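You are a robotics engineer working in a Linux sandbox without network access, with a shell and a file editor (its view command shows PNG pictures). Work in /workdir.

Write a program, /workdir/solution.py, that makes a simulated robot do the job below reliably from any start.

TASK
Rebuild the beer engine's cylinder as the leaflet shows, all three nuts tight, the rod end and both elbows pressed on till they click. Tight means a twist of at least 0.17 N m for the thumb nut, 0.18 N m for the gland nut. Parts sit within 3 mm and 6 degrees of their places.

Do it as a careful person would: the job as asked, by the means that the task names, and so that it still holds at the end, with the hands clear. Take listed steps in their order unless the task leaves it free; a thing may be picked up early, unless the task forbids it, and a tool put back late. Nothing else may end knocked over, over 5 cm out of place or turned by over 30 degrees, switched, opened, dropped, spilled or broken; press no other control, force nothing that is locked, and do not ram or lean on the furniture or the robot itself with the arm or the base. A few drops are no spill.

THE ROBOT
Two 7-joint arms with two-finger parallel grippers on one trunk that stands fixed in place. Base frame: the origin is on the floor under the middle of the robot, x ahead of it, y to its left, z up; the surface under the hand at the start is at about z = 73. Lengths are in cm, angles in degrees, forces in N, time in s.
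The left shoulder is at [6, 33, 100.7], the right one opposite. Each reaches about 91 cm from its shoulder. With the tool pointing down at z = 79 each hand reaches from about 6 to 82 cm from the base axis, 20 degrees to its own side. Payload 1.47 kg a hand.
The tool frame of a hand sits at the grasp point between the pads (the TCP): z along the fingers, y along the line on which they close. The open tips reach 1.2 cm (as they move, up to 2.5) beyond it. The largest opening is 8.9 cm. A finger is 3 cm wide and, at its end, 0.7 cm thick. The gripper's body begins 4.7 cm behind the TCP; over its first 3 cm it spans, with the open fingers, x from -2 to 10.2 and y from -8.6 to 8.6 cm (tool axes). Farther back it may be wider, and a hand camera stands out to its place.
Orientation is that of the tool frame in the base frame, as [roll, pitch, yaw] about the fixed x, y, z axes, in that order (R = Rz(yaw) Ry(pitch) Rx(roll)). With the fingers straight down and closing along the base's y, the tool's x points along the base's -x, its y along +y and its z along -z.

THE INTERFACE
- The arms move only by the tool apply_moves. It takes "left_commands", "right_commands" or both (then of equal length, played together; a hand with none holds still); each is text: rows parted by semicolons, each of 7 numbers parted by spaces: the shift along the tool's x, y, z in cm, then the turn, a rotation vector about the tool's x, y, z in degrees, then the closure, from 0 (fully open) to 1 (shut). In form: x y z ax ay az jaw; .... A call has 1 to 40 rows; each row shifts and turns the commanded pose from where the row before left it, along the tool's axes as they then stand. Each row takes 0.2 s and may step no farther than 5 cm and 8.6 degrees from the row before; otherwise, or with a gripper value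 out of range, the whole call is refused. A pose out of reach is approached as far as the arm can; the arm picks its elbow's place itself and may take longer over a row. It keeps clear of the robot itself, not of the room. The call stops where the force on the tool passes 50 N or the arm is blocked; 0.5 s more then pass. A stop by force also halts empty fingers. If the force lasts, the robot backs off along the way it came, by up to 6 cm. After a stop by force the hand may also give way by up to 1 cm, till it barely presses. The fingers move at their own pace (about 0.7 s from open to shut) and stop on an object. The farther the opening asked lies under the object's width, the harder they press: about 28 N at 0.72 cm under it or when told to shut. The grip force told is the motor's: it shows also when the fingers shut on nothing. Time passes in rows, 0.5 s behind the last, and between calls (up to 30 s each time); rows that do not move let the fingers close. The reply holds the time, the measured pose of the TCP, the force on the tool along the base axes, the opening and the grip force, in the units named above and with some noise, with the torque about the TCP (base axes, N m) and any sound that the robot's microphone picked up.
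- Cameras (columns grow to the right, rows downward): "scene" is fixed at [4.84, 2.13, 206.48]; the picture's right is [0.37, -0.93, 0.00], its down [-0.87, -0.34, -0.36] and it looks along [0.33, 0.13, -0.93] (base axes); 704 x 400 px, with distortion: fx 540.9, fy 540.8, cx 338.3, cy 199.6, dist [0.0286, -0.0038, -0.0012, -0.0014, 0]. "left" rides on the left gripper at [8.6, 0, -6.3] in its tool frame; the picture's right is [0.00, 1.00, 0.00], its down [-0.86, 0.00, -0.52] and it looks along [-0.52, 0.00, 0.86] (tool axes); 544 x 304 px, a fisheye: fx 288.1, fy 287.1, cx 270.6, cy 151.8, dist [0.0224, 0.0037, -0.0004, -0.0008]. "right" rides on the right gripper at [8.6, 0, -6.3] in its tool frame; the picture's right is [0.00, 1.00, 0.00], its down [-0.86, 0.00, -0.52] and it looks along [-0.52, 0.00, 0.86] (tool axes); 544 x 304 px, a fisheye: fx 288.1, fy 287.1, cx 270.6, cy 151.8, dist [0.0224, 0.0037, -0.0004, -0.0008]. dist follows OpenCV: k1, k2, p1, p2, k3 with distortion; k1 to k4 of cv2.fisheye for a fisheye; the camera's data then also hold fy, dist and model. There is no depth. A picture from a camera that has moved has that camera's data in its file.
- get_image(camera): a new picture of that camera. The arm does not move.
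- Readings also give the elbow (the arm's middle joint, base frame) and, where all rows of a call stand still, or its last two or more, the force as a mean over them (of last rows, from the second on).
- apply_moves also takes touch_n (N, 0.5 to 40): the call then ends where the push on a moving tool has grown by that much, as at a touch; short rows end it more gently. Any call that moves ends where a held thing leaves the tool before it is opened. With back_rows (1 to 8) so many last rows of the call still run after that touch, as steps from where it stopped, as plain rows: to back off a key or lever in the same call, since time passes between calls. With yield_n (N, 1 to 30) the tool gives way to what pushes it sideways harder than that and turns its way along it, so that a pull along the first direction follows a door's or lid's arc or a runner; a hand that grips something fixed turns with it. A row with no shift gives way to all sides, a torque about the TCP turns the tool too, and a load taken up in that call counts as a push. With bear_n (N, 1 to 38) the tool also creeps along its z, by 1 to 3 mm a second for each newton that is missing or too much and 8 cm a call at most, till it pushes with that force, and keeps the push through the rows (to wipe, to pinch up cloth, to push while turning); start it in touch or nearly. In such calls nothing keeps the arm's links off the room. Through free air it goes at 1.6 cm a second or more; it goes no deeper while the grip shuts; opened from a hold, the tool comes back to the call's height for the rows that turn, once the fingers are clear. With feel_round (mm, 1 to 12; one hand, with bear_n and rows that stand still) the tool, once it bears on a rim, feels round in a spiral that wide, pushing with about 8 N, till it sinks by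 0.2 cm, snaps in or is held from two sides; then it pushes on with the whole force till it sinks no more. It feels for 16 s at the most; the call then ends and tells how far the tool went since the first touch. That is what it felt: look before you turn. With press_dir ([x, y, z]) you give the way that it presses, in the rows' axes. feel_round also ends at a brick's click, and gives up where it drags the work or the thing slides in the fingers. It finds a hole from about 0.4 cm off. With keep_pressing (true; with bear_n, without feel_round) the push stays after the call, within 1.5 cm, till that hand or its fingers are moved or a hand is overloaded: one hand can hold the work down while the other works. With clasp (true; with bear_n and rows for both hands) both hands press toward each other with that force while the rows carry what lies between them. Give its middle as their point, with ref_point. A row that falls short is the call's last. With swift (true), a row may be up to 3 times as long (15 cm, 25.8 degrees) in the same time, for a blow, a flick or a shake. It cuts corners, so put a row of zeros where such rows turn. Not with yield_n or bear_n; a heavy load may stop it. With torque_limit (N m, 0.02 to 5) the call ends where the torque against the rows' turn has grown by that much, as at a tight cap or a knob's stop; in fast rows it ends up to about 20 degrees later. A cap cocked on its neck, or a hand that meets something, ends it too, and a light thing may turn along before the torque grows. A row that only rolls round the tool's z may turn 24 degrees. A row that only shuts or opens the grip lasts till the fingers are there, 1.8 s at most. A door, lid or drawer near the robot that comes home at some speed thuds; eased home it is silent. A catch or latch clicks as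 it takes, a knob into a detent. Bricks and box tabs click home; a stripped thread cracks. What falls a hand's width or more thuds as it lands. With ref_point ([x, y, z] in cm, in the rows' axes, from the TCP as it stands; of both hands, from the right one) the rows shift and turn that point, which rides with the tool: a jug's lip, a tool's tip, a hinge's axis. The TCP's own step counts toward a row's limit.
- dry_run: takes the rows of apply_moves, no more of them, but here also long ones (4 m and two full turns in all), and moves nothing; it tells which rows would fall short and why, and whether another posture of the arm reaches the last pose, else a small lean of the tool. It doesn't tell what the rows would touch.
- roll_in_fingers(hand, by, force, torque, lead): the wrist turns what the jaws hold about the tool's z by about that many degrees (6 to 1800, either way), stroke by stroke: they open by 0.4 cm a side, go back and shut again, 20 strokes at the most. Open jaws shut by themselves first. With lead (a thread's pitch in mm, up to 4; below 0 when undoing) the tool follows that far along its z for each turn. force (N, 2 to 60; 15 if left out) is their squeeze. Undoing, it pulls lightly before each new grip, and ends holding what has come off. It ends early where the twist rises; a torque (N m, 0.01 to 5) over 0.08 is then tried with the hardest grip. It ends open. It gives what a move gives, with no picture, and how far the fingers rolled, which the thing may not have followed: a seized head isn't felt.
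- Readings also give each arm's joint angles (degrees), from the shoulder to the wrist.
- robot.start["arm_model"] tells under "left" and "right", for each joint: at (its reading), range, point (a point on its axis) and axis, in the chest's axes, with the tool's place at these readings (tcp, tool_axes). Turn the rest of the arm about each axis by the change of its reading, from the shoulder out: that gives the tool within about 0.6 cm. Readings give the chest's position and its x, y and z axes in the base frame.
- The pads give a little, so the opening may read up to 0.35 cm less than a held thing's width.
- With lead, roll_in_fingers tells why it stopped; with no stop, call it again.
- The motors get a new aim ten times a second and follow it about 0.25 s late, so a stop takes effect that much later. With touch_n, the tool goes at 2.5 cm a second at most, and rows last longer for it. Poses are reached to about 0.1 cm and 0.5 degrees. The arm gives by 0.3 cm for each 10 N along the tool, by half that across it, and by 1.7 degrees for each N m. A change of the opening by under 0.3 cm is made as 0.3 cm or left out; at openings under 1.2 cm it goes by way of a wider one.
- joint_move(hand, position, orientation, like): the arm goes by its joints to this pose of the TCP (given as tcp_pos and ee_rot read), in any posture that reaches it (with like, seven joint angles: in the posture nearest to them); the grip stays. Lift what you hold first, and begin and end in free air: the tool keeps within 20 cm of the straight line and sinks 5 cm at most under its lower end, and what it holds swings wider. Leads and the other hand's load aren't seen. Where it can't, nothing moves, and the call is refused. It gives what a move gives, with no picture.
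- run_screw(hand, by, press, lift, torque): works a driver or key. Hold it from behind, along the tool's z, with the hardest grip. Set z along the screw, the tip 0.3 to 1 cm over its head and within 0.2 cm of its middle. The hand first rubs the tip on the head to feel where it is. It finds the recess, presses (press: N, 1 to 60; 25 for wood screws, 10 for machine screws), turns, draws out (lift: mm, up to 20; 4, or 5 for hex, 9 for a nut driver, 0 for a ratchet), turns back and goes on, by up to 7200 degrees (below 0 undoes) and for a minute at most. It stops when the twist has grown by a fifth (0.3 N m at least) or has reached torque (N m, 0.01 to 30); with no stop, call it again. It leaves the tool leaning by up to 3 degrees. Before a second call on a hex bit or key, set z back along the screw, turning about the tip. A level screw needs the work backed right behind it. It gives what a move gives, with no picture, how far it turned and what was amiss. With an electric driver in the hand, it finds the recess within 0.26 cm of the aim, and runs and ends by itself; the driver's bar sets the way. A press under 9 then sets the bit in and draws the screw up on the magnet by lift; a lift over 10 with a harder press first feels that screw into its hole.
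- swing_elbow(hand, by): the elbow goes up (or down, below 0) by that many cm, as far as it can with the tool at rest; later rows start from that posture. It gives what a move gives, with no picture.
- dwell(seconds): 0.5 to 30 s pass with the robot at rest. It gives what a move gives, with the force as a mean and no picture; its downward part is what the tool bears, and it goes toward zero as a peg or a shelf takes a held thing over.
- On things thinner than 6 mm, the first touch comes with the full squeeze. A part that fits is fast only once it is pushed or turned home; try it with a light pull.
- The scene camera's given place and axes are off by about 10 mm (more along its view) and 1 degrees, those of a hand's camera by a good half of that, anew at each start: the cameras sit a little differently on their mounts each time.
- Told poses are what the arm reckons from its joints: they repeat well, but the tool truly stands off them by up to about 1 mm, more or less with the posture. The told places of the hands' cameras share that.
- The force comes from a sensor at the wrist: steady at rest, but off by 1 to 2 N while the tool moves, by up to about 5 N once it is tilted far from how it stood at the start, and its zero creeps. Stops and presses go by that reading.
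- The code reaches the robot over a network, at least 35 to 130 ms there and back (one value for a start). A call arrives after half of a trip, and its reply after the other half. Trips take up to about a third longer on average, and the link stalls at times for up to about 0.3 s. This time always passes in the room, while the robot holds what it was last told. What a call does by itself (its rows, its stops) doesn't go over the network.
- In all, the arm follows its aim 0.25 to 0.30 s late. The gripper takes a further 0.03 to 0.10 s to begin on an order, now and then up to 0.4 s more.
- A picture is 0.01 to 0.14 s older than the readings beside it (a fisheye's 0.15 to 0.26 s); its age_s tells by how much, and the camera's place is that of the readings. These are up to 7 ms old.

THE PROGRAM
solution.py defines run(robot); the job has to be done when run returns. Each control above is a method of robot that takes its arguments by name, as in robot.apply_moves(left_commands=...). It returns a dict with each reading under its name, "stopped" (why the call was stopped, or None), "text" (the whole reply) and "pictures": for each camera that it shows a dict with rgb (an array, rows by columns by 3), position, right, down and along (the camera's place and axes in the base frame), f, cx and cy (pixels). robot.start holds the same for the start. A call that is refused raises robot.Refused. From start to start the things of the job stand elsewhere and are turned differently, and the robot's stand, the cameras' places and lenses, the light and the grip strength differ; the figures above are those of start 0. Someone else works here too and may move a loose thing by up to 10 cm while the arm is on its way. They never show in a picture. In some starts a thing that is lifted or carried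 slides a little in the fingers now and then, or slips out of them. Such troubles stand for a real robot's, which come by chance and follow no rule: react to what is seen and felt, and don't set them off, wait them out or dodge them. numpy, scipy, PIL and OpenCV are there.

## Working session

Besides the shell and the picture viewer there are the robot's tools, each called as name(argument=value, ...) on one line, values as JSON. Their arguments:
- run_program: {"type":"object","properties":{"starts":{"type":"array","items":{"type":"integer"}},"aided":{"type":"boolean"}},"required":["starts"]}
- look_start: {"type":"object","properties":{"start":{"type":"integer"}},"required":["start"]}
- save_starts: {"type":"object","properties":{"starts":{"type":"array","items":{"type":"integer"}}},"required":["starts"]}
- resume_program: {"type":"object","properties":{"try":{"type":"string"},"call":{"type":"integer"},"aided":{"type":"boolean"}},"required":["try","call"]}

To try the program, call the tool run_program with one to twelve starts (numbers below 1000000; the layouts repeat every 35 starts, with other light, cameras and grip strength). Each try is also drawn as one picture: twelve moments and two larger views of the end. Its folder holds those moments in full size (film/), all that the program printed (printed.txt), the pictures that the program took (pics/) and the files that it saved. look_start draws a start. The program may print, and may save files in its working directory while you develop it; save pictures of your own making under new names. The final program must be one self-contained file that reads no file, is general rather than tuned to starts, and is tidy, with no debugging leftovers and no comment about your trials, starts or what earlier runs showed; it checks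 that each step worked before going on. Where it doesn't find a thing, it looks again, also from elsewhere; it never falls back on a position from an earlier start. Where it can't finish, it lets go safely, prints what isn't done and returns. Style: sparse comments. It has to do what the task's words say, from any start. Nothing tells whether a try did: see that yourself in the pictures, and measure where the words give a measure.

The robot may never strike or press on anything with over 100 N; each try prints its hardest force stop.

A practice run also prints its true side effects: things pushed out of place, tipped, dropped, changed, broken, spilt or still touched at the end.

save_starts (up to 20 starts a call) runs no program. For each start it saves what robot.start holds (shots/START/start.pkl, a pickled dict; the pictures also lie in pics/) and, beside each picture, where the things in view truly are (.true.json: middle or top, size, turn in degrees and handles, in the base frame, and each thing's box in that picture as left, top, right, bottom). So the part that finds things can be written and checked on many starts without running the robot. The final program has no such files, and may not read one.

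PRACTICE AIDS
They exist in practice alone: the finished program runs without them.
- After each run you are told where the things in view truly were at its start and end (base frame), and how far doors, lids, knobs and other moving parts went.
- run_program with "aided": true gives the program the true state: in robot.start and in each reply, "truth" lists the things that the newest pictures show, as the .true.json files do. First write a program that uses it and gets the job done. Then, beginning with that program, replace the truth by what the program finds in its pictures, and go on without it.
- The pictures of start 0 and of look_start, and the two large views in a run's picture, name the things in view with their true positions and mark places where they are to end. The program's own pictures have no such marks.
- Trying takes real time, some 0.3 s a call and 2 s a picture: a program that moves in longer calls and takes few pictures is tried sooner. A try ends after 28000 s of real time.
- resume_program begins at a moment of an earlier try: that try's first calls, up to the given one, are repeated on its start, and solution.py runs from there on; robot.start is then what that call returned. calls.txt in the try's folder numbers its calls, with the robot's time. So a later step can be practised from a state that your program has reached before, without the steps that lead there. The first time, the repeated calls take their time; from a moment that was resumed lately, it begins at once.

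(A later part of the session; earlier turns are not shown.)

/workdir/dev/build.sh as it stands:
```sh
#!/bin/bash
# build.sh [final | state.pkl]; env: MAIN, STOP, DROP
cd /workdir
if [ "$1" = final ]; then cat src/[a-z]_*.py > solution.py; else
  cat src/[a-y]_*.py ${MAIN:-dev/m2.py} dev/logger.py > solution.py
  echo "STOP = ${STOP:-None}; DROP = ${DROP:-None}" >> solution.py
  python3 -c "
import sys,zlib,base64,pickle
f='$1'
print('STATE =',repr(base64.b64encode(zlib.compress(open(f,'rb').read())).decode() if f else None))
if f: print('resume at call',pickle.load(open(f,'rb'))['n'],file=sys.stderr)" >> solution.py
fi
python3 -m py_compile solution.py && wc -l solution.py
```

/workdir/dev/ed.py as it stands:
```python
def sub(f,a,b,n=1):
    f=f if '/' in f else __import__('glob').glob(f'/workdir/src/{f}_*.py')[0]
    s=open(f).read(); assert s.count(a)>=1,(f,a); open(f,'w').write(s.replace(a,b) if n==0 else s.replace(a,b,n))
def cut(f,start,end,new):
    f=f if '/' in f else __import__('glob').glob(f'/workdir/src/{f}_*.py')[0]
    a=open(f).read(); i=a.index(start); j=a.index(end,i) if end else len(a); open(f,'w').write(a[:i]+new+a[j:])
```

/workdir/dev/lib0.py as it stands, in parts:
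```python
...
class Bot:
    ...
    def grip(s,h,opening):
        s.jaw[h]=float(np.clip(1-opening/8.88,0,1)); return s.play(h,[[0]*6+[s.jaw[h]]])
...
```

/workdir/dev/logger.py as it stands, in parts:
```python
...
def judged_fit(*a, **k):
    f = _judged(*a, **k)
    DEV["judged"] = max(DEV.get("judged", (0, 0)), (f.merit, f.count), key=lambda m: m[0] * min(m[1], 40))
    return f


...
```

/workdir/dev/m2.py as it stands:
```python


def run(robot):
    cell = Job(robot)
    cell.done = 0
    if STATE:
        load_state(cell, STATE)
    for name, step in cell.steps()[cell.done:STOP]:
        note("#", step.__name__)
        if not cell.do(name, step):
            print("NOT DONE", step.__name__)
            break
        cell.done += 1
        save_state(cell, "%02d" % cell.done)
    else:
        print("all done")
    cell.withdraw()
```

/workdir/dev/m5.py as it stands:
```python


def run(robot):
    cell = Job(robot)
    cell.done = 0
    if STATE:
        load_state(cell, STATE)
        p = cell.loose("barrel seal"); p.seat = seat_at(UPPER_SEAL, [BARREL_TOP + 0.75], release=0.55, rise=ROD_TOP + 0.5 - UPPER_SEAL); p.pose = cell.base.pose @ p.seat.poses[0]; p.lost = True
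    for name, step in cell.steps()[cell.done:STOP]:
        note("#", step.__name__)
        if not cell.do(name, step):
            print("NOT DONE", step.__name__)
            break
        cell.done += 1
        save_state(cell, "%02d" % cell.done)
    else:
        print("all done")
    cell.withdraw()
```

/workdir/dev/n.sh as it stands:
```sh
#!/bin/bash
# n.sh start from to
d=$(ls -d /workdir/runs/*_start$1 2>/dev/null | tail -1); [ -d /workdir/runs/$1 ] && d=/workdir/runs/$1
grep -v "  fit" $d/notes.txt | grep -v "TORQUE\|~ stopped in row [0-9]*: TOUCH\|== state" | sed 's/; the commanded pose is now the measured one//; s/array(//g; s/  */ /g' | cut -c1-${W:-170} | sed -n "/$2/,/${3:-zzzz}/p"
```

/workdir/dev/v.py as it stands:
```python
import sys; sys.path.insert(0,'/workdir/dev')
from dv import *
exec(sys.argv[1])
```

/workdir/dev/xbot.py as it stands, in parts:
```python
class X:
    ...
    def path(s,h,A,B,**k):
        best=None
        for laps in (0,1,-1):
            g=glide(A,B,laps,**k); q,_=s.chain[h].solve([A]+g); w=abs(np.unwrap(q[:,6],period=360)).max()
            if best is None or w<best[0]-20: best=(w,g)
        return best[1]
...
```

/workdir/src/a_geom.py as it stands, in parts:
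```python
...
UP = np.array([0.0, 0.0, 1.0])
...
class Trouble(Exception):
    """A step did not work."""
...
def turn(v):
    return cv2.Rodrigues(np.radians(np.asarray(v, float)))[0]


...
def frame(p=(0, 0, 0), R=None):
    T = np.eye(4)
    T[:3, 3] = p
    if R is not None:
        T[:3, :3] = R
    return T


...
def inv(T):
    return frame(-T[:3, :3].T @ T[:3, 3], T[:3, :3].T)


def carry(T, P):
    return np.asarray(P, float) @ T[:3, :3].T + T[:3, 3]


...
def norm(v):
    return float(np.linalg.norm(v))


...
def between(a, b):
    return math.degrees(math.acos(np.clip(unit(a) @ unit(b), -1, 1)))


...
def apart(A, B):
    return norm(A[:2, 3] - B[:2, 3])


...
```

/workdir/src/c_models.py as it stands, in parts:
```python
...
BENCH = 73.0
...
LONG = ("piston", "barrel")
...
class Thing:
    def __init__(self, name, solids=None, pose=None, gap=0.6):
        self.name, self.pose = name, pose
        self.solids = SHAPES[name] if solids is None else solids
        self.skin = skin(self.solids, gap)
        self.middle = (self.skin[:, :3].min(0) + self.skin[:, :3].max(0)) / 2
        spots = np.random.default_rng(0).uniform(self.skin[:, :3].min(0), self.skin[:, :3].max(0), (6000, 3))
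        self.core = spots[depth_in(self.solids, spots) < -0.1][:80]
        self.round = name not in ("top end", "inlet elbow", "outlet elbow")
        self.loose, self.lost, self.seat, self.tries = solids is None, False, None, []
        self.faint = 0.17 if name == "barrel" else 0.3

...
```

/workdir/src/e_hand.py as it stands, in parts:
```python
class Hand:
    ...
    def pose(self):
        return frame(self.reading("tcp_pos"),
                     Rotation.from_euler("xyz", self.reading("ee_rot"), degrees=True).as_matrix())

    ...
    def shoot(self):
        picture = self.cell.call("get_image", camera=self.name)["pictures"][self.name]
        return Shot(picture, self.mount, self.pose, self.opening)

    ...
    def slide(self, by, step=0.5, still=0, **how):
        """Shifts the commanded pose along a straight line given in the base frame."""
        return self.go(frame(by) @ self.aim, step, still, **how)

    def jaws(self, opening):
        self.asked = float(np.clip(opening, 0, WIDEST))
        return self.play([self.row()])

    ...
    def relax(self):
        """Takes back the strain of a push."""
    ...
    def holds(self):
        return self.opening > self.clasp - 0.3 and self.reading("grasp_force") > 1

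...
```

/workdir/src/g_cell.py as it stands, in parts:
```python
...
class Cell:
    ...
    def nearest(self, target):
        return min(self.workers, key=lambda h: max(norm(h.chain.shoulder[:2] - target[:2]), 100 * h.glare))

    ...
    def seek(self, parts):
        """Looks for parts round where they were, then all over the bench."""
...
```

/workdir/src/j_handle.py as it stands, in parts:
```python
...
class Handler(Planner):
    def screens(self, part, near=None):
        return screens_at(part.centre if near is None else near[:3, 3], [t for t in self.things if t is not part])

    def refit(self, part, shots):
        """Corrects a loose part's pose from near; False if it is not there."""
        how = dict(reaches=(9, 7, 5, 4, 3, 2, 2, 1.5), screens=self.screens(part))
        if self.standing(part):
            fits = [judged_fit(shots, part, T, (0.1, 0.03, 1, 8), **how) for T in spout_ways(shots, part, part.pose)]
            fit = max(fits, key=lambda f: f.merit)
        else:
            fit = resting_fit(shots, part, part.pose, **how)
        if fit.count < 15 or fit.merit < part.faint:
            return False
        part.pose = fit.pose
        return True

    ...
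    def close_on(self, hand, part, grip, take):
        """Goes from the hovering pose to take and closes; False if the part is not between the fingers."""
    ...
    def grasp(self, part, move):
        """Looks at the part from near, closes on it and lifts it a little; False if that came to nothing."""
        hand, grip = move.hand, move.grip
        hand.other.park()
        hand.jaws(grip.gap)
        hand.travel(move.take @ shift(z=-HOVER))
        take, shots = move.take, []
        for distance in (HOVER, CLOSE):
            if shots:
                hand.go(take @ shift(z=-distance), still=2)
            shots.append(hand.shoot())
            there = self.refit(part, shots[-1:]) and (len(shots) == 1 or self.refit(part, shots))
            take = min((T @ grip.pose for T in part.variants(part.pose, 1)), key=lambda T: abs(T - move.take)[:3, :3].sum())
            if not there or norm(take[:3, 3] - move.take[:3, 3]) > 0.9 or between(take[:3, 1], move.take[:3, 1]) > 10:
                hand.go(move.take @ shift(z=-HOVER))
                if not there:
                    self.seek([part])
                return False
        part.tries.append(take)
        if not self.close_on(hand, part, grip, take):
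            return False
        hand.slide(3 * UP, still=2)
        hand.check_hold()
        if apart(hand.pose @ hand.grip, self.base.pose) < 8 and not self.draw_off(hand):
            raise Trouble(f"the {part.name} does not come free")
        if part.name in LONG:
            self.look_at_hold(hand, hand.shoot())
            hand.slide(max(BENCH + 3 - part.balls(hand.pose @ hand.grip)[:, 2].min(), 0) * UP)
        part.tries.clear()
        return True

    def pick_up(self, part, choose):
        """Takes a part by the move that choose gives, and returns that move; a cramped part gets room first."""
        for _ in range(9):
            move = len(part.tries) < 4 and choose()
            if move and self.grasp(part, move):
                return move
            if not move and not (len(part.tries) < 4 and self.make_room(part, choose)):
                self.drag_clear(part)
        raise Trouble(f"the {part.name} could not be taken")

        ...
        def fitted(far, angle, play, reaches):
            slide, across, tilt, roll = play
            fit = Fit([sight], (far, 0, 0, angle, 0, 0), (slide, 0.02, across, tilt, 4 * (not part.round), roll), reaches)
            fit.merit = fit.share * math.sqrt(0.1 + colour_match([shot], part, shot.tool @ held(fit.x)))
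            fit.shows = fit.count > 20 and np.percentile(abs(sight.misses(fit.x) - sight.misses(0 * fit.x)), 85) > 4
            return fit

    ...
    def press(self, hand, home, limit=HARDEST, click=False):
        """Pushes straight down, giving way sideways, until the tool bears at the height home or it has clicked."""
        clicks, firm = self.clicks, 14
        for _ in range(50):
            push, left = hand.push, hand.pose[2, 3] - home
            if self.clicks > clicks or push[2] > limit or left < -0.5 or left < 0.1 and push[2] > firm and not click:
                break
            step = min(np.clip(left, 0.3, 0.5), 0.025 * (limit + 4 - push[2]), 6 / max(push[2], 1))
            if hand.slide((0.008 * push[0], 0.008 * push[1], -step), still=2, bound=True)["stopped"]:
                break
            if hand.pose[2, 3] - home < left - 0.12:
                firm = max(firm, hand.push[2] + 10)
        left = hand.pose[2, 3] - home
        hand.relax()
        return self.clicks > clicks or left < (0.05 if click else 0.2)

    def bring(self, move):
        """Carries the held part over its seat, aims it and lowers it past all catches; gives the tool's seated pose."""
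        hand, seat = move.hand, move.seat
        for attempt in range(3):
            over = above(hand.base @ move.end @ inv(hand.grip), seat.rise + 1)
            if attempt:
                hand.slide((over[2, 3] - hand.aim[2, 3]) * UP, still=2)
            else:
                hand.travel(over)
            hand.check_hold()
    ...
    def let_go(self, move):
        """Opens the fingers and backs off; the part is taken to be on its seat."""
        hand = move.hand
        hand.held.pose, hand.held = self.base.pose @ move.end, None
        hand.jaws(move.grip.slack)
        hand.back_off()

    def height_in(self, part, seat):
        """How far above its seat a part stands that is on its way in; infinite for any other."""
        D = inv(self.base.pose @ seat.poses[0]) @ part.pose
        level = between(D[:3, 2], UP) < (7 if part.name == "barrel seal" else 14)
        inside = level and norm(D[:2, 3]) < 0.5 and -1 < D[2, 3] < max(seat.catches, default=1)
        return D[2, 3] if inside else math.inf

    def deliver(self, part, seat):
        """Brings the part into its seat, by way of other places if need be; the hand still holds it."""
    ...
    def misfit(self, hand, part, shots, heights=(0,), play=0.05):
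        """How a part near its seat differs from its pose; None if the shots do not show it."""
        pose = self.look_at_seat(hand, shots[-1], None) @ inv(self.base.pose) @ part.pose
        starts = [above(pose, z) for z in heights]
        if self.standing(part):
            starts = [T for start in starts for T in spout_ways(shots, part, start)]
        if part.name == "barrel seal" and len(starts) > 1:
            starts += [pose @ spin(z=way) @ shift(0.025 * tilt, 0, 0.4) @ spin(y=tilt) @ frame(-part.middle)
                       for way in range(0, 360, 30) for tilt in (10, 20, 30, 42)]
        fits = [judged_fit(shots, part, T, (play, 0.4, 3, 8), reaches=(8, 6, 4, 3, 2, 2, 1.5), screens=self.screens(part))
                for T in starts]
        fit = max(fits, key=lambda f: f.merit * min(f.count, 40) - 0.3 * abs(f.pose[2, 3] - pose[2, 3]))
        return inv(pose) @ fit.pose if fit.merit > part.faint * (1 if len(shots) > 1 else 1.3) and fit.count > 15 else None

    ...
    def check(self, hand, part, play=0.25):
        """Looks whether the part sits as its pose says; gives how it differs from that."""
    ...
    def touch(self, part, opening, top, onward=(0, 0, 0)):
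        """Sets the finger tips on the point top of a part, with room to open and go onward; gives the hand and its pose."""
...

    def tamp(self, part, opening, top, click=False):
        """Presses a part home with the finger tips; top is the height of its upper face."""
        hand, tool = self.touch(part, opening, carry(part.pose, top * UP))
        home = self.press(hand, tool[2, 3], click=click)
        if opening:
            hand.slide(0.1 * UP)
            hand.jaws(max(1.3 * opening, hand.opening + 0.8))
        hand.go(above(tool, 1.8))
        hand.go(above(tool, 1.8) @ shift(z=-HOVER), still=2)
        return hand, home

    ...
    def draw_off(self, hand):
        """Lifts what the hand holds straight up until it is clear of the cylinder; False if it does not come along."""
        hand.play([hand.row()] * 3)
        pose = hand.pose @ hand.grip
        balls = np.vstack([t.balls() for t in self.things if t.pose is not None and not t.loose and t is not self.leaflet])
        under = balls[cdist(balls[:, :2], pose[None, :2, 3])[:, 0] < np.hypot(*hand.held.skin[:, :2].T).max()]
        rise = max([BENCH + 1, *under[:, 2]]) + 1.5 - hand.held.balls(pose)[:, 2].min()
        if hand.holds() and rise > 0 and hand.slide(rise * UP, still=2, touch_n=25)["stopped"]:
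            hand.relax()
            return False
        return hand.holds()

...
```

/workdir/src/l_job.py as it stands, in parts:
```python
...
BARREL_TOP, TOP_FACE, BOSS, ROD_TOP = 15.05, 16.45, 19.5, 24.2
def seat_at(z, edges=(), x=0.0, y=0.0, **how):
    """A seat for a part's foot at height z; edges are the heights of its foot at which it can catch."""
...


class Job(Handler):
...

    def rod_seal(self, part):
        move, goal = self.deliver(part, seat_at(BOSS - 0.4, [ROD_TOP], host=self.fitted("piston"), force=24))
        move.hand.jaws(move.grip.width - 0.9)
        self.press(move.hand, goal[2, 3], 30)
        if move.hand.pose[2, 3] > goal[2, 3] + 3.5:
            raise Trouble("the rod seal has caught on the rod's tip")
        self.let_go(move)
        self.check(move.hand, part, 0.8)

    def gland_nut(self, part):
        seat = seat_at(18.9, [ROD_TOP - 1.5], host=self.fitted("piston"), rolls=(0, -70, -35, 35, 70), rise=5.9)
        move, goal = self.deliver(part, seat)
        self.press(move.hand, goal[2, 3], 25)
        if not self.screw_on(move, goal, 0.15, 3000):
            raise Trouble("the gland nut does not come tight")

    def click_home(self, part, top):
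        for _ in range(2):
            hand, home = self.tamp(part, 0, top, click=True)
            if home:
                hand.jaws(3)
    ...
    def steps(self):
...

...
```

```bash
cd /workdir && cat > /tmp/e1.py <<'EOF'
import sys; sys.path.insert(0,'dev')
from ed import *
cut('l', '    def rod_seal(self, part):', '    def gland_nut(self, part):', '''    def rod_seal(self, part):
        """The seal is carried lightly, so that it stays round, and held hard once it stands on the rod's tip."""
        seat = seat_at(BOSS - 0.4, [ROD_TOP], host=self.fitted("piston"))
        seat.inside += 0.45
        hand, height = self.nearest(part.centre), self.height_in(part, seat)
        if height == math.inf:
            move, goal = self.deliver(part, seat)
            hand = move.hand
            hand.jaws(move.grip.width - 0.9)
            self.press(hand, goal[2, 3], 30)
            height = hand.pose[2, 3] - goal[2, 3]
            if height > seat.catches[0] - 0.4:
                raise Trouble("the rod seal has missed the rod")
            self.let_go(move)
        part.pose, part.seat = self.base.pose @ seat.poses[0], seat
        if height > 0.6:
            hand, _ = self.tamp(part, 1.25, 1.0, height)
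        self.check(hand, part, 0.8)

''')
sub('j', '''    def tamp(self, part, opening, top, click=False):
        """Presses a part home with the finger tips; top is the height of its upper face."""
        hand, tool = self.touch(part, opening, carry(part.pose, top * UP))
        home = self.press(hand, tool[2, 3], click=click)''', '''    def tamp(self, part, opening, top, height=0.0, click=False):
        """Presses a part home from some height with the finger tips; top is where its upper face lies."""
        hand, tool = self.touch(part, opening, carry(part.pose, (top + height) * UP), -height * UP)
        home = self.press(hand, tool[2, 3] - height, click=click)''')
sub('j', '''        level = between(D[:3, 2], UP) < (7 if part.name == "barrel seal" else 14)''',
 '''        level = between(D[:3, 2], UP) < {"barrel seal": 7, "rod seal": 35}.get(part.name, 14)''')
sub('j', '''            hand.relax()
            return False
        return hand.holds()
''', '''            hand.relax()
            return False
        # What sticks on the piston rod takes the piston along, which is felt only sideways.
        on_rod = apart(pose, self.base.pose) < 1.5 and pose[2, 3] > BENCH + 15
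        if on_rod and hand.holds() and hand.slide(1.5 * hand.pose[:3, 1], 0.2, still=2, touch_n=8)["stopped"]:
            hand.relax()
            if hand.holds():
                hand.slide(-(max(rise, 0) + 2) * UP, 0.2, still=2, touch_n=12)
                hand.relax()
            return False
        return hand.holds()
''')
sub('j', "False if it does not come along.", "False if it does not come free.")
sub('j', '''        take, shots = move.take, []
''', '''        take, shots, shaded, part.shaded = move.take, [], part.shaded, False
''')
sub('j', '''(len(shots) == 1 or self.refit(part, shots))
''', '''(len(shots) == 1 or self.refit(part, shots)) or shaded
''')
sub('j', '''                if not there:
                    self.seek([part])
''', '''                if not there:
                    before = part.centre
                    self.seek([part])
                    part.shaded = norm(part.centre - before) < 0.6
''')
sub('c', '''        self.loose, self.lost, self.seat, self.tries = solids is None, False, None, []
''', '''        self.loose, self.lost, self.shaded, self.seat, self.tries = solids is None, False, False, None, []
''')
EOF
python3 /tmp/e1.py; grep -n "def load_state" -A32 dev/logger.py; cat dev/ed.py; grep -n "height_in" src/*.py
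```

```text
89:def load_state(cell, blob):
90-    import pickle, base64, zlib
91-    state = pickle.loads(zlib.decompress(base64.b64decode(blob)))
92-    DEV["base"] = state["n"]
93-    for h, d in zip(cell.hands, state["hands"]):
94-        h.__dict__.update(d)
95-        if "aim" not in d: h.aim = h.pose
96-    for t, d in zip(cell.things, state["things"]):
97-        t.__dict__.update(d)
98-    cell.workers = [h for h in cell.hands if h.name in state["workers"]]
99-    cell.floor = state["floor"]
100-    cell.plan = Plan(state["origin"], (-36, 34), (-42, 58), 0.2)
101-    cell.top = np.unpackbits(state["top"])[:cell.plan.P[..., 0].size].reshape(cell.plan.P.shape[:2])
102-    cell.__dict__.update(state["extra"])
103-
104-
105-_run = run
106-
107-
108-def run(robot):
109-    import pickle, time, traceback
110-    np.set_printoptions(precision=2, suppress=True, linewidth=170)
111-    r = DEV["robot"] = Logged(robot)
112-    if STATE:
113-        import base64, zlib
114-        r.start = dict(r.start, arm_model=pickle.loads(zlib.decompress(base64.b64decode(STATE)))["model"])
115-        r.log[0] = ("start", {}, r.start)
116-    DEV["last"] = r.start.get("truth") or []
117-    DEV["rng"] = np.random.default_rng(int(r.start["pictures"]["scene"]["rgb"].sum()) if "scene" in r.start.get("pictures", {}) else 0)
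118-    t = time.time(); c = time.process_time()
119-    try:
120-        _run(r)
121-    except Exception:
def sub(f,a,b,n=1):
    f=f if '/' in f else __import__('glob').glob(f'/workdir/src/{f}_*.py')[0]
    s=open(f).read(); assert s.count(a)>=1,(f,a); open(f,'w').write(s.replace(a,b) if n==0 else s.replace(a,b,n))
def cut(f,start,end,new):
    f=f if '/' in f else __import__('glob').glob(f'/workdir/src/{f}_*.py')[0]
    a=open(f).read(); i=a.index(start); j=a.index(end,i) if end else len(a); open(f,'w').write(a[:i]+new+a[j:])
src/j_handle.py:293:    def height_in(self, part, seat):
src/j_handle.py:302:        part.seat, height = seat, self.height_in(part, seat)
src/l_job.py:31:        if self.height_in(part, seat) < 1.2:
src/l_job.py:138:        hand, height = self.nearest(part.centre), self.height_in(part, seat)
```

```bash
cd /workdir && python3 - <<'EOF'
s=open('dev/m2.py').read()
s=s.replace('''    for name, step in cell.steps()''','''    global seat_at
    old = seat_at
    def seat_at(z, *a, **k):
        seat = old(z, *a, **k)
        if abs(z - (BOSS - 0.4)) < 0.01:
            seat.force = 24; seat.inside -= 0.55
        return seat
    for name, step in cell.steps()''')
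open('dev/m5.py','w').write(s)
EOF
MAIN=dev/m5.py STOP=14 bash dev/build.sh runs/038_start1041/state_12.pkl
```

```text
3144 solution.pyresume at call 541
```

resume_program(try="038_start1041", call=541, aided=true)

```text
start 1041: the program ran to its end; ended at 1666 s after 346 calls; force stops 0; side effects: none; picture: runs/039_start1041/film.png
truly, at the start (base frame, cm): inlet valve middle [62.0, 13.6, 74.4], turned 175.0 degrees; barrel seal middle [50.3, 10.7, 73.3], turned -58.0 degrees; barrel seal middle [51.9, 22.3, 73.3], turned 15.0 degrees; cylinder barrel middle [53.6, 36.5, 78.9], turned -63.0 degrees; piston middle [68.0, 8.7, 83.5], turned 19.0 degrees; piston flap middle [66.0, 28.4, 73.4], turned 115.0 degrees; top end middle [76.2, -21.2, 75.2], turned 141.0 degrees; rod seal middle [41.4, 20.4, 73.5], turned 166.0 degrees; thumb nut middle [47.9, -32.2, 73.9], turned -27.0 degrees; thumb nut middle [49.7, -22.8, 73.9], turned 68.0 degrees; gland nut middle [52.4, 0.5, 74.0], turned 27.0 degrees; rod end middle [55.2, -21.4, 73.9], turned 18.0 degrees; inlet elbow middle [55.4, -11.4, 73.7], turned 105.0 degrees; outlet elbow middle [42.8, 20.4, 73.7], turned 148.0 degrees
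truly, at the end (base frame, cm): barrel seal middle [65.8, -3.0, 76.6], turned -87.0 degrees; cylinder barrel middle [65.8, -2.9, 82.2], turned -154.0 degrees; piston middle [65.8, -2.9, 86.7], turned 19.0 degrees; piston flap middle [65.8, -2.9, 79.4], turned 84.0 degrees; top end middle [64.4, -3.0, 90.3], turned -90.0 degrees; rod seal middle [65.7, -2.9, 97.1], turned 139.0 degrees; thumb nut middle [65.8, -8.0, 90.4], turned 27.0 degrees; thumb nut middle [65.8, 2.0, 90.4], turned 112.0 degrees; gland nut middle [52.4, 0.5, 74.0], turned 27.0 degrees; rod end middle [55.2, -21.4, 73.9], turned 18.0 degrees; inlet elbow middle [55.4, -11.4, 73.7], turned 105.0 degrees; outlet elbow middle [43.0, 20.4, 73.7], turned 149.0 degrees
rod_seal: the rod seal has left the fingers
rod_seal: not found: rod seal
rod_seal: not found: rod seal
rod_seal: not found: rod seal
rod_seal: not found: rod seal
rod_seal: not found: rod seal
rod_seal: not found: rod seal
rod_seal: not found: rod seal
rod_seal: not found: rod seal
NOT DONE rod_seal
real 602 cpu 73
```

```bash
cd /workdir && W=220 dev/n.sh 039_start1041 "# rod_seal" "# gland" | head -24
```

```text
[541] # rod_seal
[541] move rod seal right p30 w1.8 s1.5 
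[551] close False 2.83 0.0 
[551] move rod seal right p40 w1.8 s1.3 
[559] close True 1.4 3.2 err [ 0.09 0.08 -0. ] tilt 0/0
[562] hold err [ 0.02 -0.01 -0.03] tilt 0/0
[565] lower 4.98 [-0.45 0.09 0.68] err [ 0.09 -0.06 -0.02] tilt 1/0
[573] press True 0.29:3 0.18:4 0.18:8 0.09:11 0.02:13 -0.01:16 -0.02:4 -0.01:2 err [ 0.29 -0.04 0.12] tilt 21/0
[574] lower 4.45 [-0.45 -0.11 1.48] err [ 0.3 -0.11 0.12] tilt 21/0
[575] hold err [ 0.02 -0.04 0.08] tilt 21/13
[576] ~ stopped in row 3: the held thing left the tool
[576] trouble the rod seal has left the fingers
[576] !! rod_seal: the rod seal has left the fingers
[583] seated rod seal (-0.0,0.0,23.2-25.0 y139 t22) saw None merit 0.27 n 173
[583] trouble the rod seal is not on its seat
[660] trouble not found: rod seal
[660] !! rod_seal: not found: rod seal
[690] trouble not found: rod seal
[690] !! rod_seal: not found: rod seal
[720] trouble not found: rod seal
[720] !! rod_seal: not found: rod seal
[758] trouble not found: rod seal
[758] !! rod_seal: not found: rod seal
[788] trouble not found: rod seal
```

```bash
cd /workdir && sed -n 1,200p dev/v.py | grep -n "def " ; grep -n "def cell_of" -A26 dev/v.py; grep -n "def draw_on" -A12 dev/v.py;  grep -n "def show_pics" -A12 dev/v.py; bash dev/build.sh; python3 dev/v.py "show_pics('039_start1041',None,576,584)"
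```

```text
3137 solution.py
```

View /tmp/m.png

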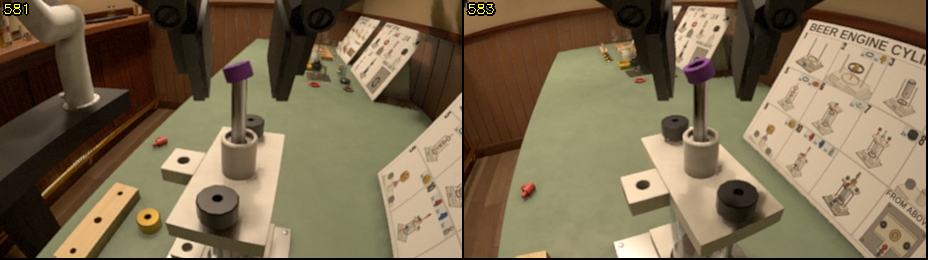

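```bash
cd /workdir && cat dev/v.py; ls dev; grep -n "def " dev/*.py | grep -i "cell_of\|draw_on\|part_of\|show_fits\|tile"
```

```text
import sys; sys.path.insert(0,'/workdir/dev')
from dv import *
exec(sys.argv[1])
bias.py
build.sh
col1.py
crop.py
dv.py
ed.py
fake.py
keep
lib0.py
logger.py
m1.py
m2.py
m3.py
m4.py
m5.py
m_survey.py
meas1.py
meas2.py
meas3.py
meas4.py
meas5.py
mkhold.py
mkset.py
mont.py
n.sh
off.py
off2.py
offall.sh
replay.py
steps.py
t1.py
t10.py
t11.py
t12.py
t13.py
t14.py
t2.py
t3.py
t4.py
t5.py
t6.py
t7.py
t8.py
t9.py
tbar.py
tcal.py
tflap.py
thold.py
thold2.py
tnut.py
tri.py
tsurvey.py
tyaw.py
v.py
x1.py
x2.py
x_lib.py
xbot.py
yaw_cases.pkl
dev/dv.py:24:def tile(ims,width=1900,out='/tmp/m.png',labels=None):
dev/dv.py:95:def show_fits(k,lo=0,hi=10**9,sc=380,tags=None,plain=False):
dev/dv.py:137:def cell_of(k,tag='00'):
dev/dv.py:149:def part_of(c,name,i=0): return [p for p in c.parts if p.name==name][i]
dev/dv.py:150:def draw_on(shots,part,pose=None,sc=380):
```

```bash
cd /workdir && sed -n 137,162p dev/dv.py; cat > /tmp/e1.py <<'EOF'
import sys; sys.path.insert(0,'dev')
from ed import *
cut('j', '''        fits = [judged_fit(shots, part, T, (play, 0.4, 3, 8)''', '''        return inv(pose) @ fit.pose if fit.merit''', '''
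        def best_of(starts):
            fits = [judged_fit(shots, part, T, (play, 0.4, 3, 8), reaches=(8, 6, 4, 3, 2, 2, 1.5), screens=self.screens(part))
                    for T in starts]
            return max(fits, key=lambda f: f.merit * min(f.count, 40) - 0.3 * abs(f.pose[2, 3] - pose[2, 3]))

        fit = best_of(starts)
        if len(shots) > 1 and fit.merit < 0.45 and part.name not in LONG:
            cocked = best_of([fit.pose @ frame(part.middle, turn(turn((0, 0, way))[:, 0] * tilt)) @ frame(-part.middle)
                              for way in range(0, 360, 45) for tilt in (12, 24)])
            fit = cocked if cocked.merit > max(fit.merit + 0.15, 0.45) else fit
''')
EOF
python3 /tmp/e1.py; bash dev/build.sh; python3 dev/v.py "
c,S=cell_of('039_start1041','00') if 0 else (None,None)
" ; ls runs/039_start1041
```

```text
def cell_of(k,tag='00'):
    d=rundir(k); st=pickle.load(open(f'{d}/state_{tag}.pkl','rb')); log=load_log(k)
    class R: pass
    r=R(); r.start=dict(log[0][2],arm_model=st['model']); c=Job(r)
    for h,x in zip(c.hands,st['hands']): h.__dict__.update(x)
    for t,x in zip(c.things,st['things']): t.__dict__.update(x)
    c.workers=[h for h in c.hands if h.name in st['workers']]; c.floor=st['floor']
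    c.plan=Plan(st['origin'],(-36,34),(-42,58),0.2); c.top=np.unpackbits(st['top'])[:c.plan.P[...,0].size].reshape(c.plan.P.shape[:2])
    b,_=pickle.load(open(d+'/fits.pkl','rb'))
    m={h.name:h.mount for h in c.hands}; m['scene']=np.zeros(6)
    c.log={i+b:x for i,x in enumerate(log)}
    return c,{s.call+b:s for s in log_shots(log,m)}
def part_of(c,name,i=0): return [p for p in c.parts if p.name==name][i]
def draw_on(shots,part,pose=None,sc=380):
    T=part.pose if pose is None else pose; ims=[]
    for s in shots:
        try: ims.append(draw([Sight(s,part.solids,lambda x,s=s: inv(s.place())@T,clear=part.name=='barrel')],0,sc,25))
        except Exception as e: pass
    return ims
def cell_no_log(k,tag):
    d=rundir(k); st=pickle.load(open(f'{d}/state_{tag}.pkl','rb')); n=int(d.split('start')[-1])
    class R: pass
    r=R(); r.start=dict(pickle.load(open(f'/workdir/shots/{n%35}/start.pkl','rb')),arm_model=st['model']); c=Job(r)
    for h,x in zip(c.hands,st['hands']):
        h.__dict__.update(x); put_hand(h,h.aim)
    for t,x in zip(c.things,st['things']): t.__dict__.update(x)
3145 solution.py
calls.txt
film
film.png
fits.pkl
log00.pkl
log01.pkl
log02.pkl
notes.txt
pics
printed.txt
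solution.py
```

```bash
cd /workdir && cp runs/038_start1041/state_12.pkl runs/039_start1041/ && python3 dev/v.py "
c,S=cell_of('039_start1041','12')
p=part_of(c,'rod seal'); p.pose=c.base.pose@shift(z=BOSS-0.4)
print(c.log[581][1])
h=c.hands[1]
off=c.misfit(h,p,[S[581],S[583]],np.arange(0,6.3,0.6),0.3)
print(off, None if off is None else between(off[:3,2],UP))
"
```

```text
{'camera': 'right'}
[[ 0.949  0.05  -0.312  0.009]
 [ 0.032  0.967  0.254 -0.077]
 [ 0.314 -0.251  0.916  4.396]
 [ 0.     0.     0.     1.   ]] 23.705139921374162
```

```bash
cd /workdir && MAIN=dev/m5.py STOP=14 bash dev/build.sh runs/038_start1041/state_12.pkl
```

```text
3152 solution.pyresume at call 541
```

resume_program(try="038_start1041", call=541, aided=true)

```text
start 1041: the program ran to its end; ended at 1432 s after 275 calls; force stops 1, the hardest at 50 N; side effects: none; picture: runs/040_start1041/film.png
truly, at the start (base frame, cm): inlet valve middle [62.0, 13.6, 74.4], turned 175.0 degrees; barrel seal middle [50.3, 10.7, 73.3], turned -58.0 degrees; barrel seal middle [51.9, 22.3, 73.3], turned 15.0 degrees; cylinder barrel middle [53.6, 36.5, 78.9], turned -63.0 degrees; piston middle [68.0, 8.7, 83.5], turned 19.0 degrees; piston flap middle [66.0, 28.4, 73.4], turned 115.0 degrees; top end middle [76.2, -21.2, 75.2], turned 141.0 degrees; rod seal middle [41.4, 20.4, 73.5], turned 166.0 degrees; thumb nut middle [47.9, -32.2, 73.9], turned -27.0 degrees; thumb nut middle [49.7, -22.8, 73.9], turned 68.0 degrees; gland nut middle [52.4, 0.5, 74.0], turned 27.0 degrees; rod end middle [55.2, -21.4, 73.9], turned 18.0 degrees; inlet elbow middle [55.4, -11.4, 73.7], turned 105.0 degrees; outlet elbow middle [42.8, 20.4, 73.7], turned 148.0 degrees
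truly, at the end (base frame, cm): barrel seal middle [65.8, -3.0, 76.6], turned -87.0 degrees; cylinder barrel middle [65.8, -2.9, 82.2], turned -154.0 degrees; piston middle [65.9, -3.0, 86.7], turned 21.0 degrees; piston flap middle [65.9, -2.9, 79.4], turned 86.0 degrees; top end middle [64.4, -3.0, 90.3], turned -90.0 degrees; rod seal middle [65.9, -3.0, 92.5], turned -58.0 degrees; thumb nut middle [65.8, -8.0, 90.4], turned 27.0 degrees; thumb nut middle [65.8, 2.0, 90.4], turned 112.0 degrees; gland nut middle [65.9, -3.0, 92.4], turned 15.0 degrees; rod end middle [55.2, -21.4, 73.9], turned 18.0 degrees; inlet elbow middle [55.4, -11.4, 73.7], turned 105.0 degrees; outlet elbow middle [43.6, 20.6, 73.7], turned 124.0 degrees
rod_seal: the rod seal could not be taken
all done
real 769 cpu 28
```

```bash
cd /workdir && W=250 dev/n.sh 040_start1041 "# rod_seal" "# gland" | head -60
```

```text
[541] # rod_seal
[541] move rod seal right p30 w1.8 s1.5 
[549] ~ stopped in row 1: the force on the tool passed its limit at 50 N (the readings are from after the stop)
[551] close False 2.83 0.1 
[551] move rod seal right p40 w1.8 s1.3 
[559] ~ stopped in row 1: the held thing left the tool
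[561] close False 2.8 0.1 
[561] move rod seal right p30 w1.8 s0.9 
[586] sought [('rod seal', [-23.8, 24.6, 0.6]), 0, '(-23.9,24.6,0.0-1.0 y78 t0)')] merit 1.00 n 63
[586] move rod seal right p10 w1.8 s2.4 
[599] close False 2.8 0.1 
[599] move rod seal left p-10 w1.8 s2.4 
[612] close False 2.77 0.2 
[637] sought [('rod seal', [-23.8, 24.6, 0.6]), 0, '(-23.8,24.6,0.0-1.0 y75 t0)')] merit 1.00 n 63
[637] dragged rod seal
[637] move rod seal right p10 w1.8 s2.3 
[651] close False 2.8 0.2 
[651] move rod seal left p-20 w1.8 s2.3 
[664] close False 3.0 0.1 
[664] move rod seal right p20 w1.8 s2.0 
[675] close False 2.8 0.1 
[675] trouble the rod seal could not be taken
[675] !! rod_seal: the rod seal could not be taken
[675] move rod seal right p30 w1.8 s2.0 
[683] close True 1.48 3.8 err [ 0.2 0.03 -0. ] tilt 0/0
[686] hold err [-0.01 -0.15 -0.07] tilt 1/0
[691] lower 5.01 [-0.34 -0.11 -0.26] err [-0.03 -0.17 -0.05] tilt 3/0
[704] press True 0.39:4 0.31:7 0.17:9 0.05:12 -0.11:14 -0.15:17 -0.16:19 -0.19:20 -0.23:23 -0.27:24 -0.28:4 -0.26:1 -0.24:3 err [ 0.17 -0.05 -0.05] tilt 9/0
[705] lower 4.22 [0.26 0.09 1.74] err [ 0.19 -0.07 -0.06] tilt 9/0
[706] hold err [ 0.19 -0.07 -0.06] tilt 9/0
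[707] ~ stopped in row 1: the held thing left the tool
[716] ~ stopped in row 5: the held thing left the tool
[717] press False 4.21:7 4.20:13 4.19:18 4.16:23 4.12:25 4.09:27 4.07:28 4.02:30 4.03:1 4.13:-0 err [ 0.57 0.12 -0.17] tilt 7/0
[750] press True 3.88:3 3.77:7 3.72:11 3.31:11 2.79:11 2.38:12 1.75:11 1.37:12 0.81:11 0.28:12 0.02:11 -0.19:13 -0.20:15 -0.20:18 -0.21:21 -0.23:24 -0.18:7 -0.15:2 -0.16:2 -0.15:0 -0.15:0 -0.16:1 
[755] seated rod seal (0.3,-0.1,19.0-20.0 y-59 t1) saw None merit 0.25 n 32
[759] seated rod seal (0.3,-0.1,19.0-20.0 y-59 t1) saw ([-0.05, -0.17, -0.12]), 'tilt 0 yaw -0.0') merit 0.68 n 86
[759] # gland_nut
```

```bash
cd /workdir && bash dev/build.sh >/dev/null; python3 dev/v.py "
calls('040_start1041',546,551,'right'); calls('040_start1041',556,561,'right'); calls('040_start1041',594,599,'right');calls('040_start1041',608,612,'left'); calls('040_start1041',647,651,'right')
show_pics('040_start1041',None,540,560)" | cut -c1-210
```

```text
546 pic right
547 apply 2  [39.07 20.36 79.55] [-179.8  -30.1   -0.2] op 2.77 0.1 F [-0.4, 0.1, 0.5] M [-0.04, -0.03, 0.0] 
548 apply 14 {'touch_n': 4} [40.88 20.38 76.36] [179.9 -29.9   0.3] op 2.77 0.1 F [-0.4, -0.4, 0.4] M [0.03, -0.05, 0.05] 
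549 apply 1  [40.83 20.38 76.5 ] [179.8 -29.9   0.3] op 1.23 0.1 F [-0.7, -0.1, 2.0] M [0.0, -0.07, 0.03] STOP
550 apply 1  [40.86 20.39 76.36] [179.8 -29.9   0.3] op 2.83 0.1 F [-0.4, 0.1, 0.2] M [-0.04, -0.06, 0.0] 
551 apply 5  [37.35 20.32 82.33] [179.9 -29.9   0.3] op 2.83 0.1 F [0.4, 0.2, 0.3] M [-0.05, 0.05, 0.0] 
556 pic right
557 apply 2  [38.29 19.44 79.12] [-179.9  -40.    14.9] op 2.83 0.1 F [-0.1, 0.2, 0.5] M [-0.05, 0.0, -0.01] 
558 apply 14 {'touch_n': 4} [40.59 20.12 76.25] [-179.9  -40.    14.9] op 2.83 0.0 F [-0.5, -0.1, 0.1] M [-0.02, -0.07, 0.01] 
559 apply 1  [40.7  20.08 76.46] [179.7 -40.1  15.2] op 1.32 0.0 F [0.0, -1.1, 2.6] M [-0.01, -0.07, 0.02] STOP
560 apply 1  [40.71 20.05 76.46] [179.8 -40.1  15.2] op 2.8 0.1 F [-0.3, 0.0, 0.5] M [-0.04, -0.01, 0.0] 
561 apply 5  [36.19 18.97 81.62] [179.8 -40.1  15.2] op 2.8 0.1 F [-0.5, 0.2, 0.6] M [-0.06, -0.03, -0.02] 
594 pic right
595 apply 4  [42.1  21.24 79.79] [-179.9  -10.2  150. ] op 2.8 0.1 F [-0.3, -0.2, 0.3] M [0.01, -0.08, -0.01] 
596 pic right
597 apply 2  [42.11 21.4  79.78] [-179.9  -10.2  150.1] op 2.8 0.1 F [-0.5, -0.5, -0.2] M [0.05, -0.1, -0.01] 
598 apply 13 {'touch_n': 4} [41.62 21.72 76.38] [-179.9  -10.2  150.1] op 2.8 0.0 F [-0.6, -0.2, 0.4] M [0.04, -0.08, -0.01] STOP
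599 apply 5  [42.55 21.03 83.01] [179.8 -10.1 150.1] op 2.8 0.1 F [-0.2, -0.2, -0.4] M [0.02, -0.06, -0.01] 
608 apply 4  [42.27 21.34 79.77] [179.9  10.  -29.9] op 2.77 0.1 F [0.2, 0.2, -0.5] M [-0.02, 0.02, 0.02] 
609 pic left
610 apply 2  [42.28 21.33 79.79] [179.9  10.  -29.9] op 2.77 0.0 F [0.1, 0.0, -0.6] M [0.0, 0.01, 0.01] 
611 apply 13 {'touch_n': 4} [41.79 21.58 76.64] [-180.    10.   -29.9] op 2.77 0.1 F [0.2, 0.1, 0.2] M [0.01, 0.02, 0.02] STOP
612 apply 5  [42.66 20.97 83.05] [179.9   9.9 -29.9] op 2.77 0.2 F [0.4, 0.1, -0.6] M [-0.01, 0.06, 0.02] 
647 apply 4  [42.16 21.33 79.75] [180.   -9.8 150.1] op 2.8 0.0 F [-0.4, 0.2, 0.2] M [-0.05, -0.09, 0.01] 
648 pic right
649 apply 2  [42.16 21.33 79.76] [180.   -9.8 150.1] op 2.8 0.0 F [-0.3, 0.3, 0.2] M [-0.07, -0.08, 0.01] 
650 apply 13 {'touch_n': 4} [41.73 21.77 76.37] [179.7  -9.7 150.1] op 2.8 0.3 F [-0.2, 0.0, 0.7] M [-0.01, -0.07, 0.01] STOP
651 apply 5  [42.66 21.06 83.02] [-180.    -9.9  150. ] op 2.8 0.2 F [-0.3, 0.1, 0.0] M [-0.03, -0.06, 0.0] 
```

View /tmp/m.png

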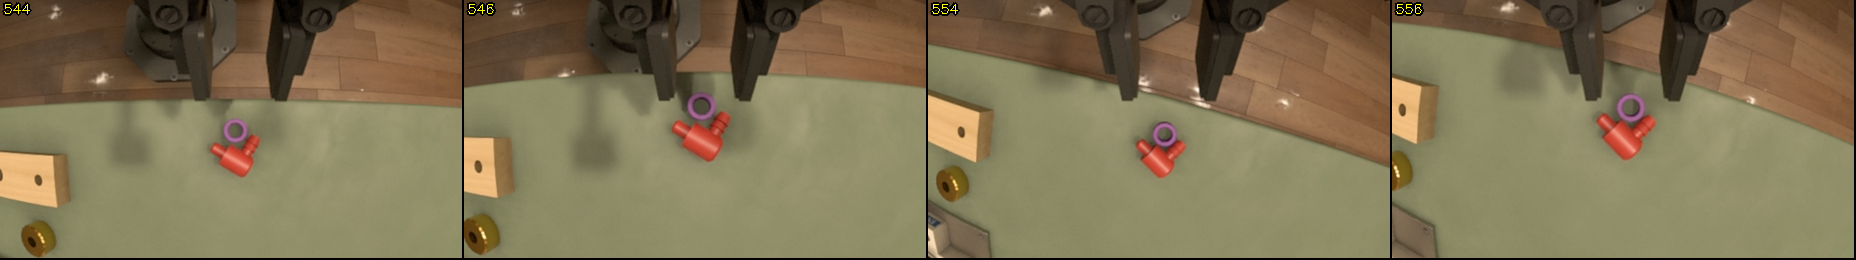

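```bash
cd /workdir && grep -n "def tip_reach" -A4 src/*.py; grep "  fit" runs/040_start1041/notes.txt | head -20 | cut -c1-200;  python3 dev/v.py "
truths('040_start1041','rod seal',540,612)" | cut -c1-200 | head -20
```

```text
src/b_shot.py:101:def tip_reach(opening):
src/b_shot.py-102-    """How far the finger tips stand beyond the TCP."""
src/b_shot.py-103-    return math.sqrt(5.5 ** 2 - (opening / 2 - 0.9) ** 2) - 2.99
src/b_shot.py-104-
src/b_shot.py-105-
[544]   fit resting_fit [-0.1   0.02 -0.01 -0.19 -0.09  0.  ] n 63 share 0.95
[544]   fit resting_fit [-0.1   0.02 -0.   -0.    0.    0.  ] n 63 share 0.95
[546]   fit resting_fit [-0.02  0.01 -0.02  0.64  2.57  0.  ] n 81 share 0.84
[546]   fit resting_fit [ 0.02  0.01 -0.    0.    0.    0.  ] n 89 share 0.77
[546]   fit resting_fit [-0.04  0.   -0.03  0.59  2.12  0.  ] n 158 share 0.85
[546]   fit resting_fit [-0.01  0.   -0.    0.    0.    0.  ] n 152 share 0.84
[554]   fit resting_fit [ 0.25  0.04 -0.    1.3  -3.4   0.  ] n 75 share 0.69
[554]   fit resting_fit [ 0.12  0.   -0.   -0.    0.    0.  ] n 76 share 0.87
[556]   fit resting_fit [ 0.04  0.02 -0.02  1.42 -2.31  0.  ] n 90 share 0.92
[556]   fit resting_fit [ 0.06  0.03 -0.    0.   -0.01  0.  ] n 90 share 0.77
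[556]   fit resting_fit [ 0.02  0.01 -0.02  1.6  -3.17  0.  ] n 150 share 0.84
[556]   fit resting_fit [-0.04 -0.02 -0.   -0.    0.    0.  ] n 166 share 0.81
[564]   fit resting_fit [ 0.21 -0.23  0.    0.64  0.13  0.  ] n 62 share 0.11
[564]   fit resting_fit [ 0.22 -0.23  0.    0.    0.    0.  ] n 62 share 0.13
[594]   fit resting_fit [-0.12 -0.01 -0.02 -0.68 -0.46  0.  ] n 75 share 0.89
[594]   fit resting_fit [-0.13 -0.01 -0.   -0.   -0.    0.  ] n 75 share 0.91
[596]   fit resting_fit [-0.01  0.04 -0.03 -1.19 -0.17  0.  ] n 87 share 0.85
[596]   fit resting_fit [-0.02  0.04 -0.   -0.    0.    0.  ] n 88 share 0.77
[596]   fit resting_fit [ 0.02 -0.02 -0.03  0.4  -0.83  0.  ] n 162 share 0.80
[596]   fit resting_fit [ 0.01 -0.02 -0.   -0.   -0.01  0.  ] n 164 share 0.76
541 start [([41.4, 20.4, 73.5], 166.0, 0)]
549 apply_moves [([41.5, 20.4, 73.5], 176.0, 1)]
550 apply_moves [([41.5, 20.4, 73.5], 176.0, 0)]
559 apply_moves [([41.8, 21.4, 73.5], 76.0, 1)]
560 apply_moves [([41.8, 21.6, 73.5], 78.0, 0)]
```

```bash
cd /workdir && cat > /tmp/e1.py <<'EOF'
import sys; sys.path.insert(0,'dev')
from ed import *
sub('j', '''    def refit(self, part, shots):''', '''    def refit(self, part, shots, sure=1.0):''')
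sub('j', '''        if fit.count < 15 or fit.merit < part.faint:''', '''        if fit.count < 15 or fit.merit < sure * part.faint:''')
sub('j', '''        if not self.close_on(hand, part, grip, take):
            return False
''', '''        if not self.close_on(hand, part, grip, take):
            self.look_round(hand, part)
            return False
''')
sub('j', '''    def pick_up(self, part, choose):''', '''    def look_round(self, hand, part):
        """Looks anew at the neighbours of a part, which the fingers may have pushed."""
        near = [p for p in self.parts if p.loose and p is not part and p.pose is not None and norm(p.centre - part.centre) < 5]
        shots = [hand.shoot()] if near else []
        for other in near:
            if not self.refit(other, shots, 1.7):
                self.seek([other])

    def pick_up(self, part, choose):''')
EOF
python3 /tmp/e1.py; bash dev/build.sh; cp runs/038_start1041/state_12.pkl runs/040_start1041/; python3 dev/v.py "
c,S=cell_of('040_start1041','12')
p=part_of(c,'outlet elbow'); p0=p.pose.copy()
for k in sorted(S):
    if k in (554,564,594,607,646):
        p.pose=p0.copy(); f=resting_fit([S[k]],p,p.pose,c.screens(p),reaches=(9,7,5,4,3,2,2,1.5)); print(k,round(f.merit,2),f.count,carry(f.pose,p.middle),p.centre)
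"
W=200 dev/n.sh 038_start1019 "# lower_seal" | head -20;  python3 dev/v.py "show_pics('038_start1019',None,95,125)"
```

```text
3154 solution.py
554 0.78 103 [42.765 20.358 73.7  ] [42.869 20.291 73.701]
564 0.38 108 [44.079 19.979 74.606] [42.869 20.291 73.701]
594 0.37 105 [43.378 19.802 74.432] [42.869 20.291 73.701]
607 0.38 120 [43.736 19.462 74.614] [42.869 20.291 73.701]
646 0.3 87 [43.121 19.958 74.309] [42.869 20.291 73.701]
[79] # lower_seal
[79] move barrel seal left p0 w0.9 s3.3 
[90] close True 0.92 27.5 err [0.02 0.02 0.09] tilt 0/0
[92] ~ stopped in row 19: the held thing left the tool
[92] trouble the barrel seal has left the fingers
[92] !! lower_seal: the barrel seal has left the fingers
[101] seated barrel seal (-2.4,0.9,2.9-5.8 y-130 t16) saw None merit 0.27 n 339
[101] trouble the barrel seal is not on its seat
[169] trouble not found: barrel seal
[169] !! lower_seal: not found: barrel seal
[199] trouble not found: barrel seal
[199] !! lower_seal: not found: barrel seal
[235] trouble not found: barrel seal
[235] !! lower_seal: not found: barrel seal
[265] trouble not found: barrel seal
[265] !! lower_seal: not found: barrel seal
[297] trouble not found: barrel seal
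[297] !! lower_seal: not found: barrel seal
[331] trouble not found: barrel seal
[331] !! lower_seal: not found: barrel seal
```

View /tmp/m.png

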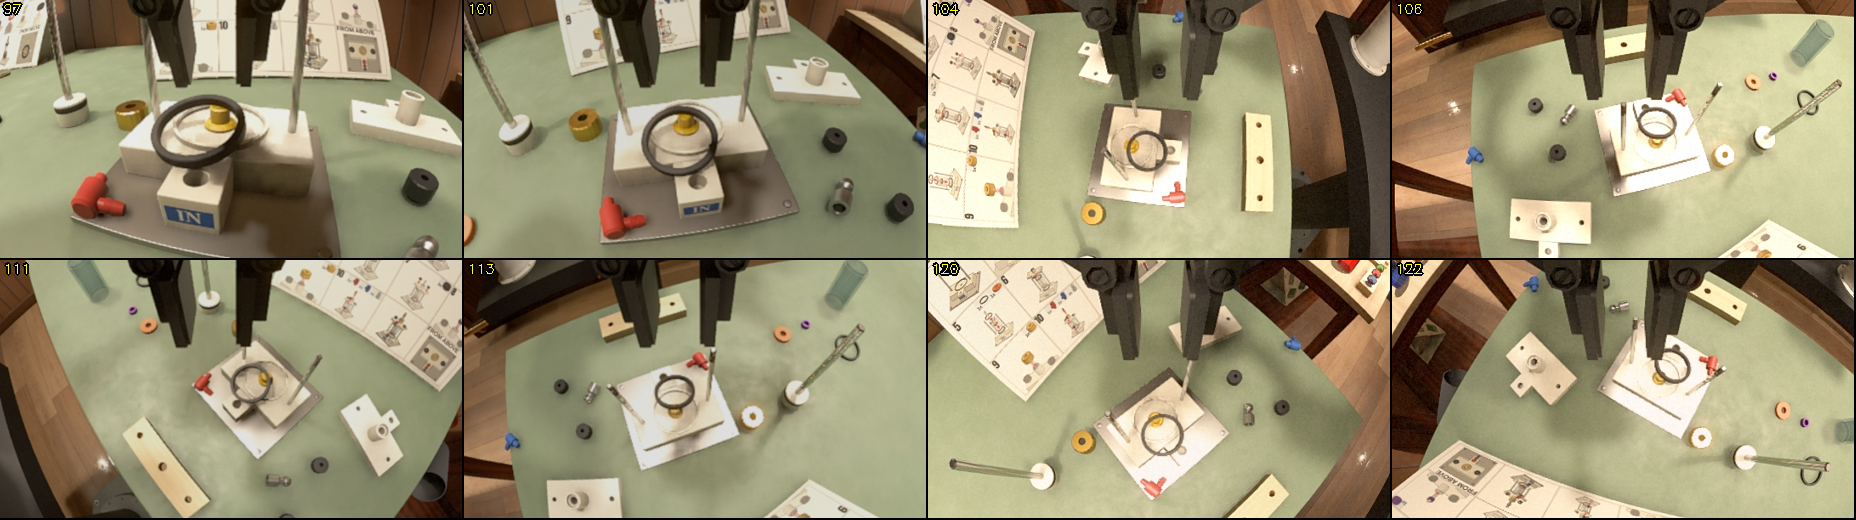

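```bash
cd /workdir && python3 dev/v.py "
c,S=cell_of('038_start1019','03')
ks=[k for k in sorted(S) if 103<k<140]; print(ks)
shots=[S[k] for k in ks]
ims=[]
for s in shots[:4]:
    s.mask_fingers(); t=tint(tones(s),'black'); ims.append((np.dstack([t]*3)*255).astype(np.uint8))
tile(ims)
"; sed -n 1,100p src/b_shot.py | grep -n "def " 
```

```text
[104, 106, 111, 113, 120, 122, 129, 131, 138]
5:def glare(picture):
13:    def __init__(self, picture, mount, tool=None, opening=WIDEST):
29:    def place(self, mount=None):
33:    def lens(self, Q):
49:    def pixel(self, P):
52:    def ray(self, uv):
59:    def at_height(self, uv, z):
63:    def mask_fingers(self):
73:    def mask_sheet(self, pose, low, high):
81:    def mask_thing(self, thing):
89:    def sees(self, uv, border=2):
95:def sample(image, uv):
```

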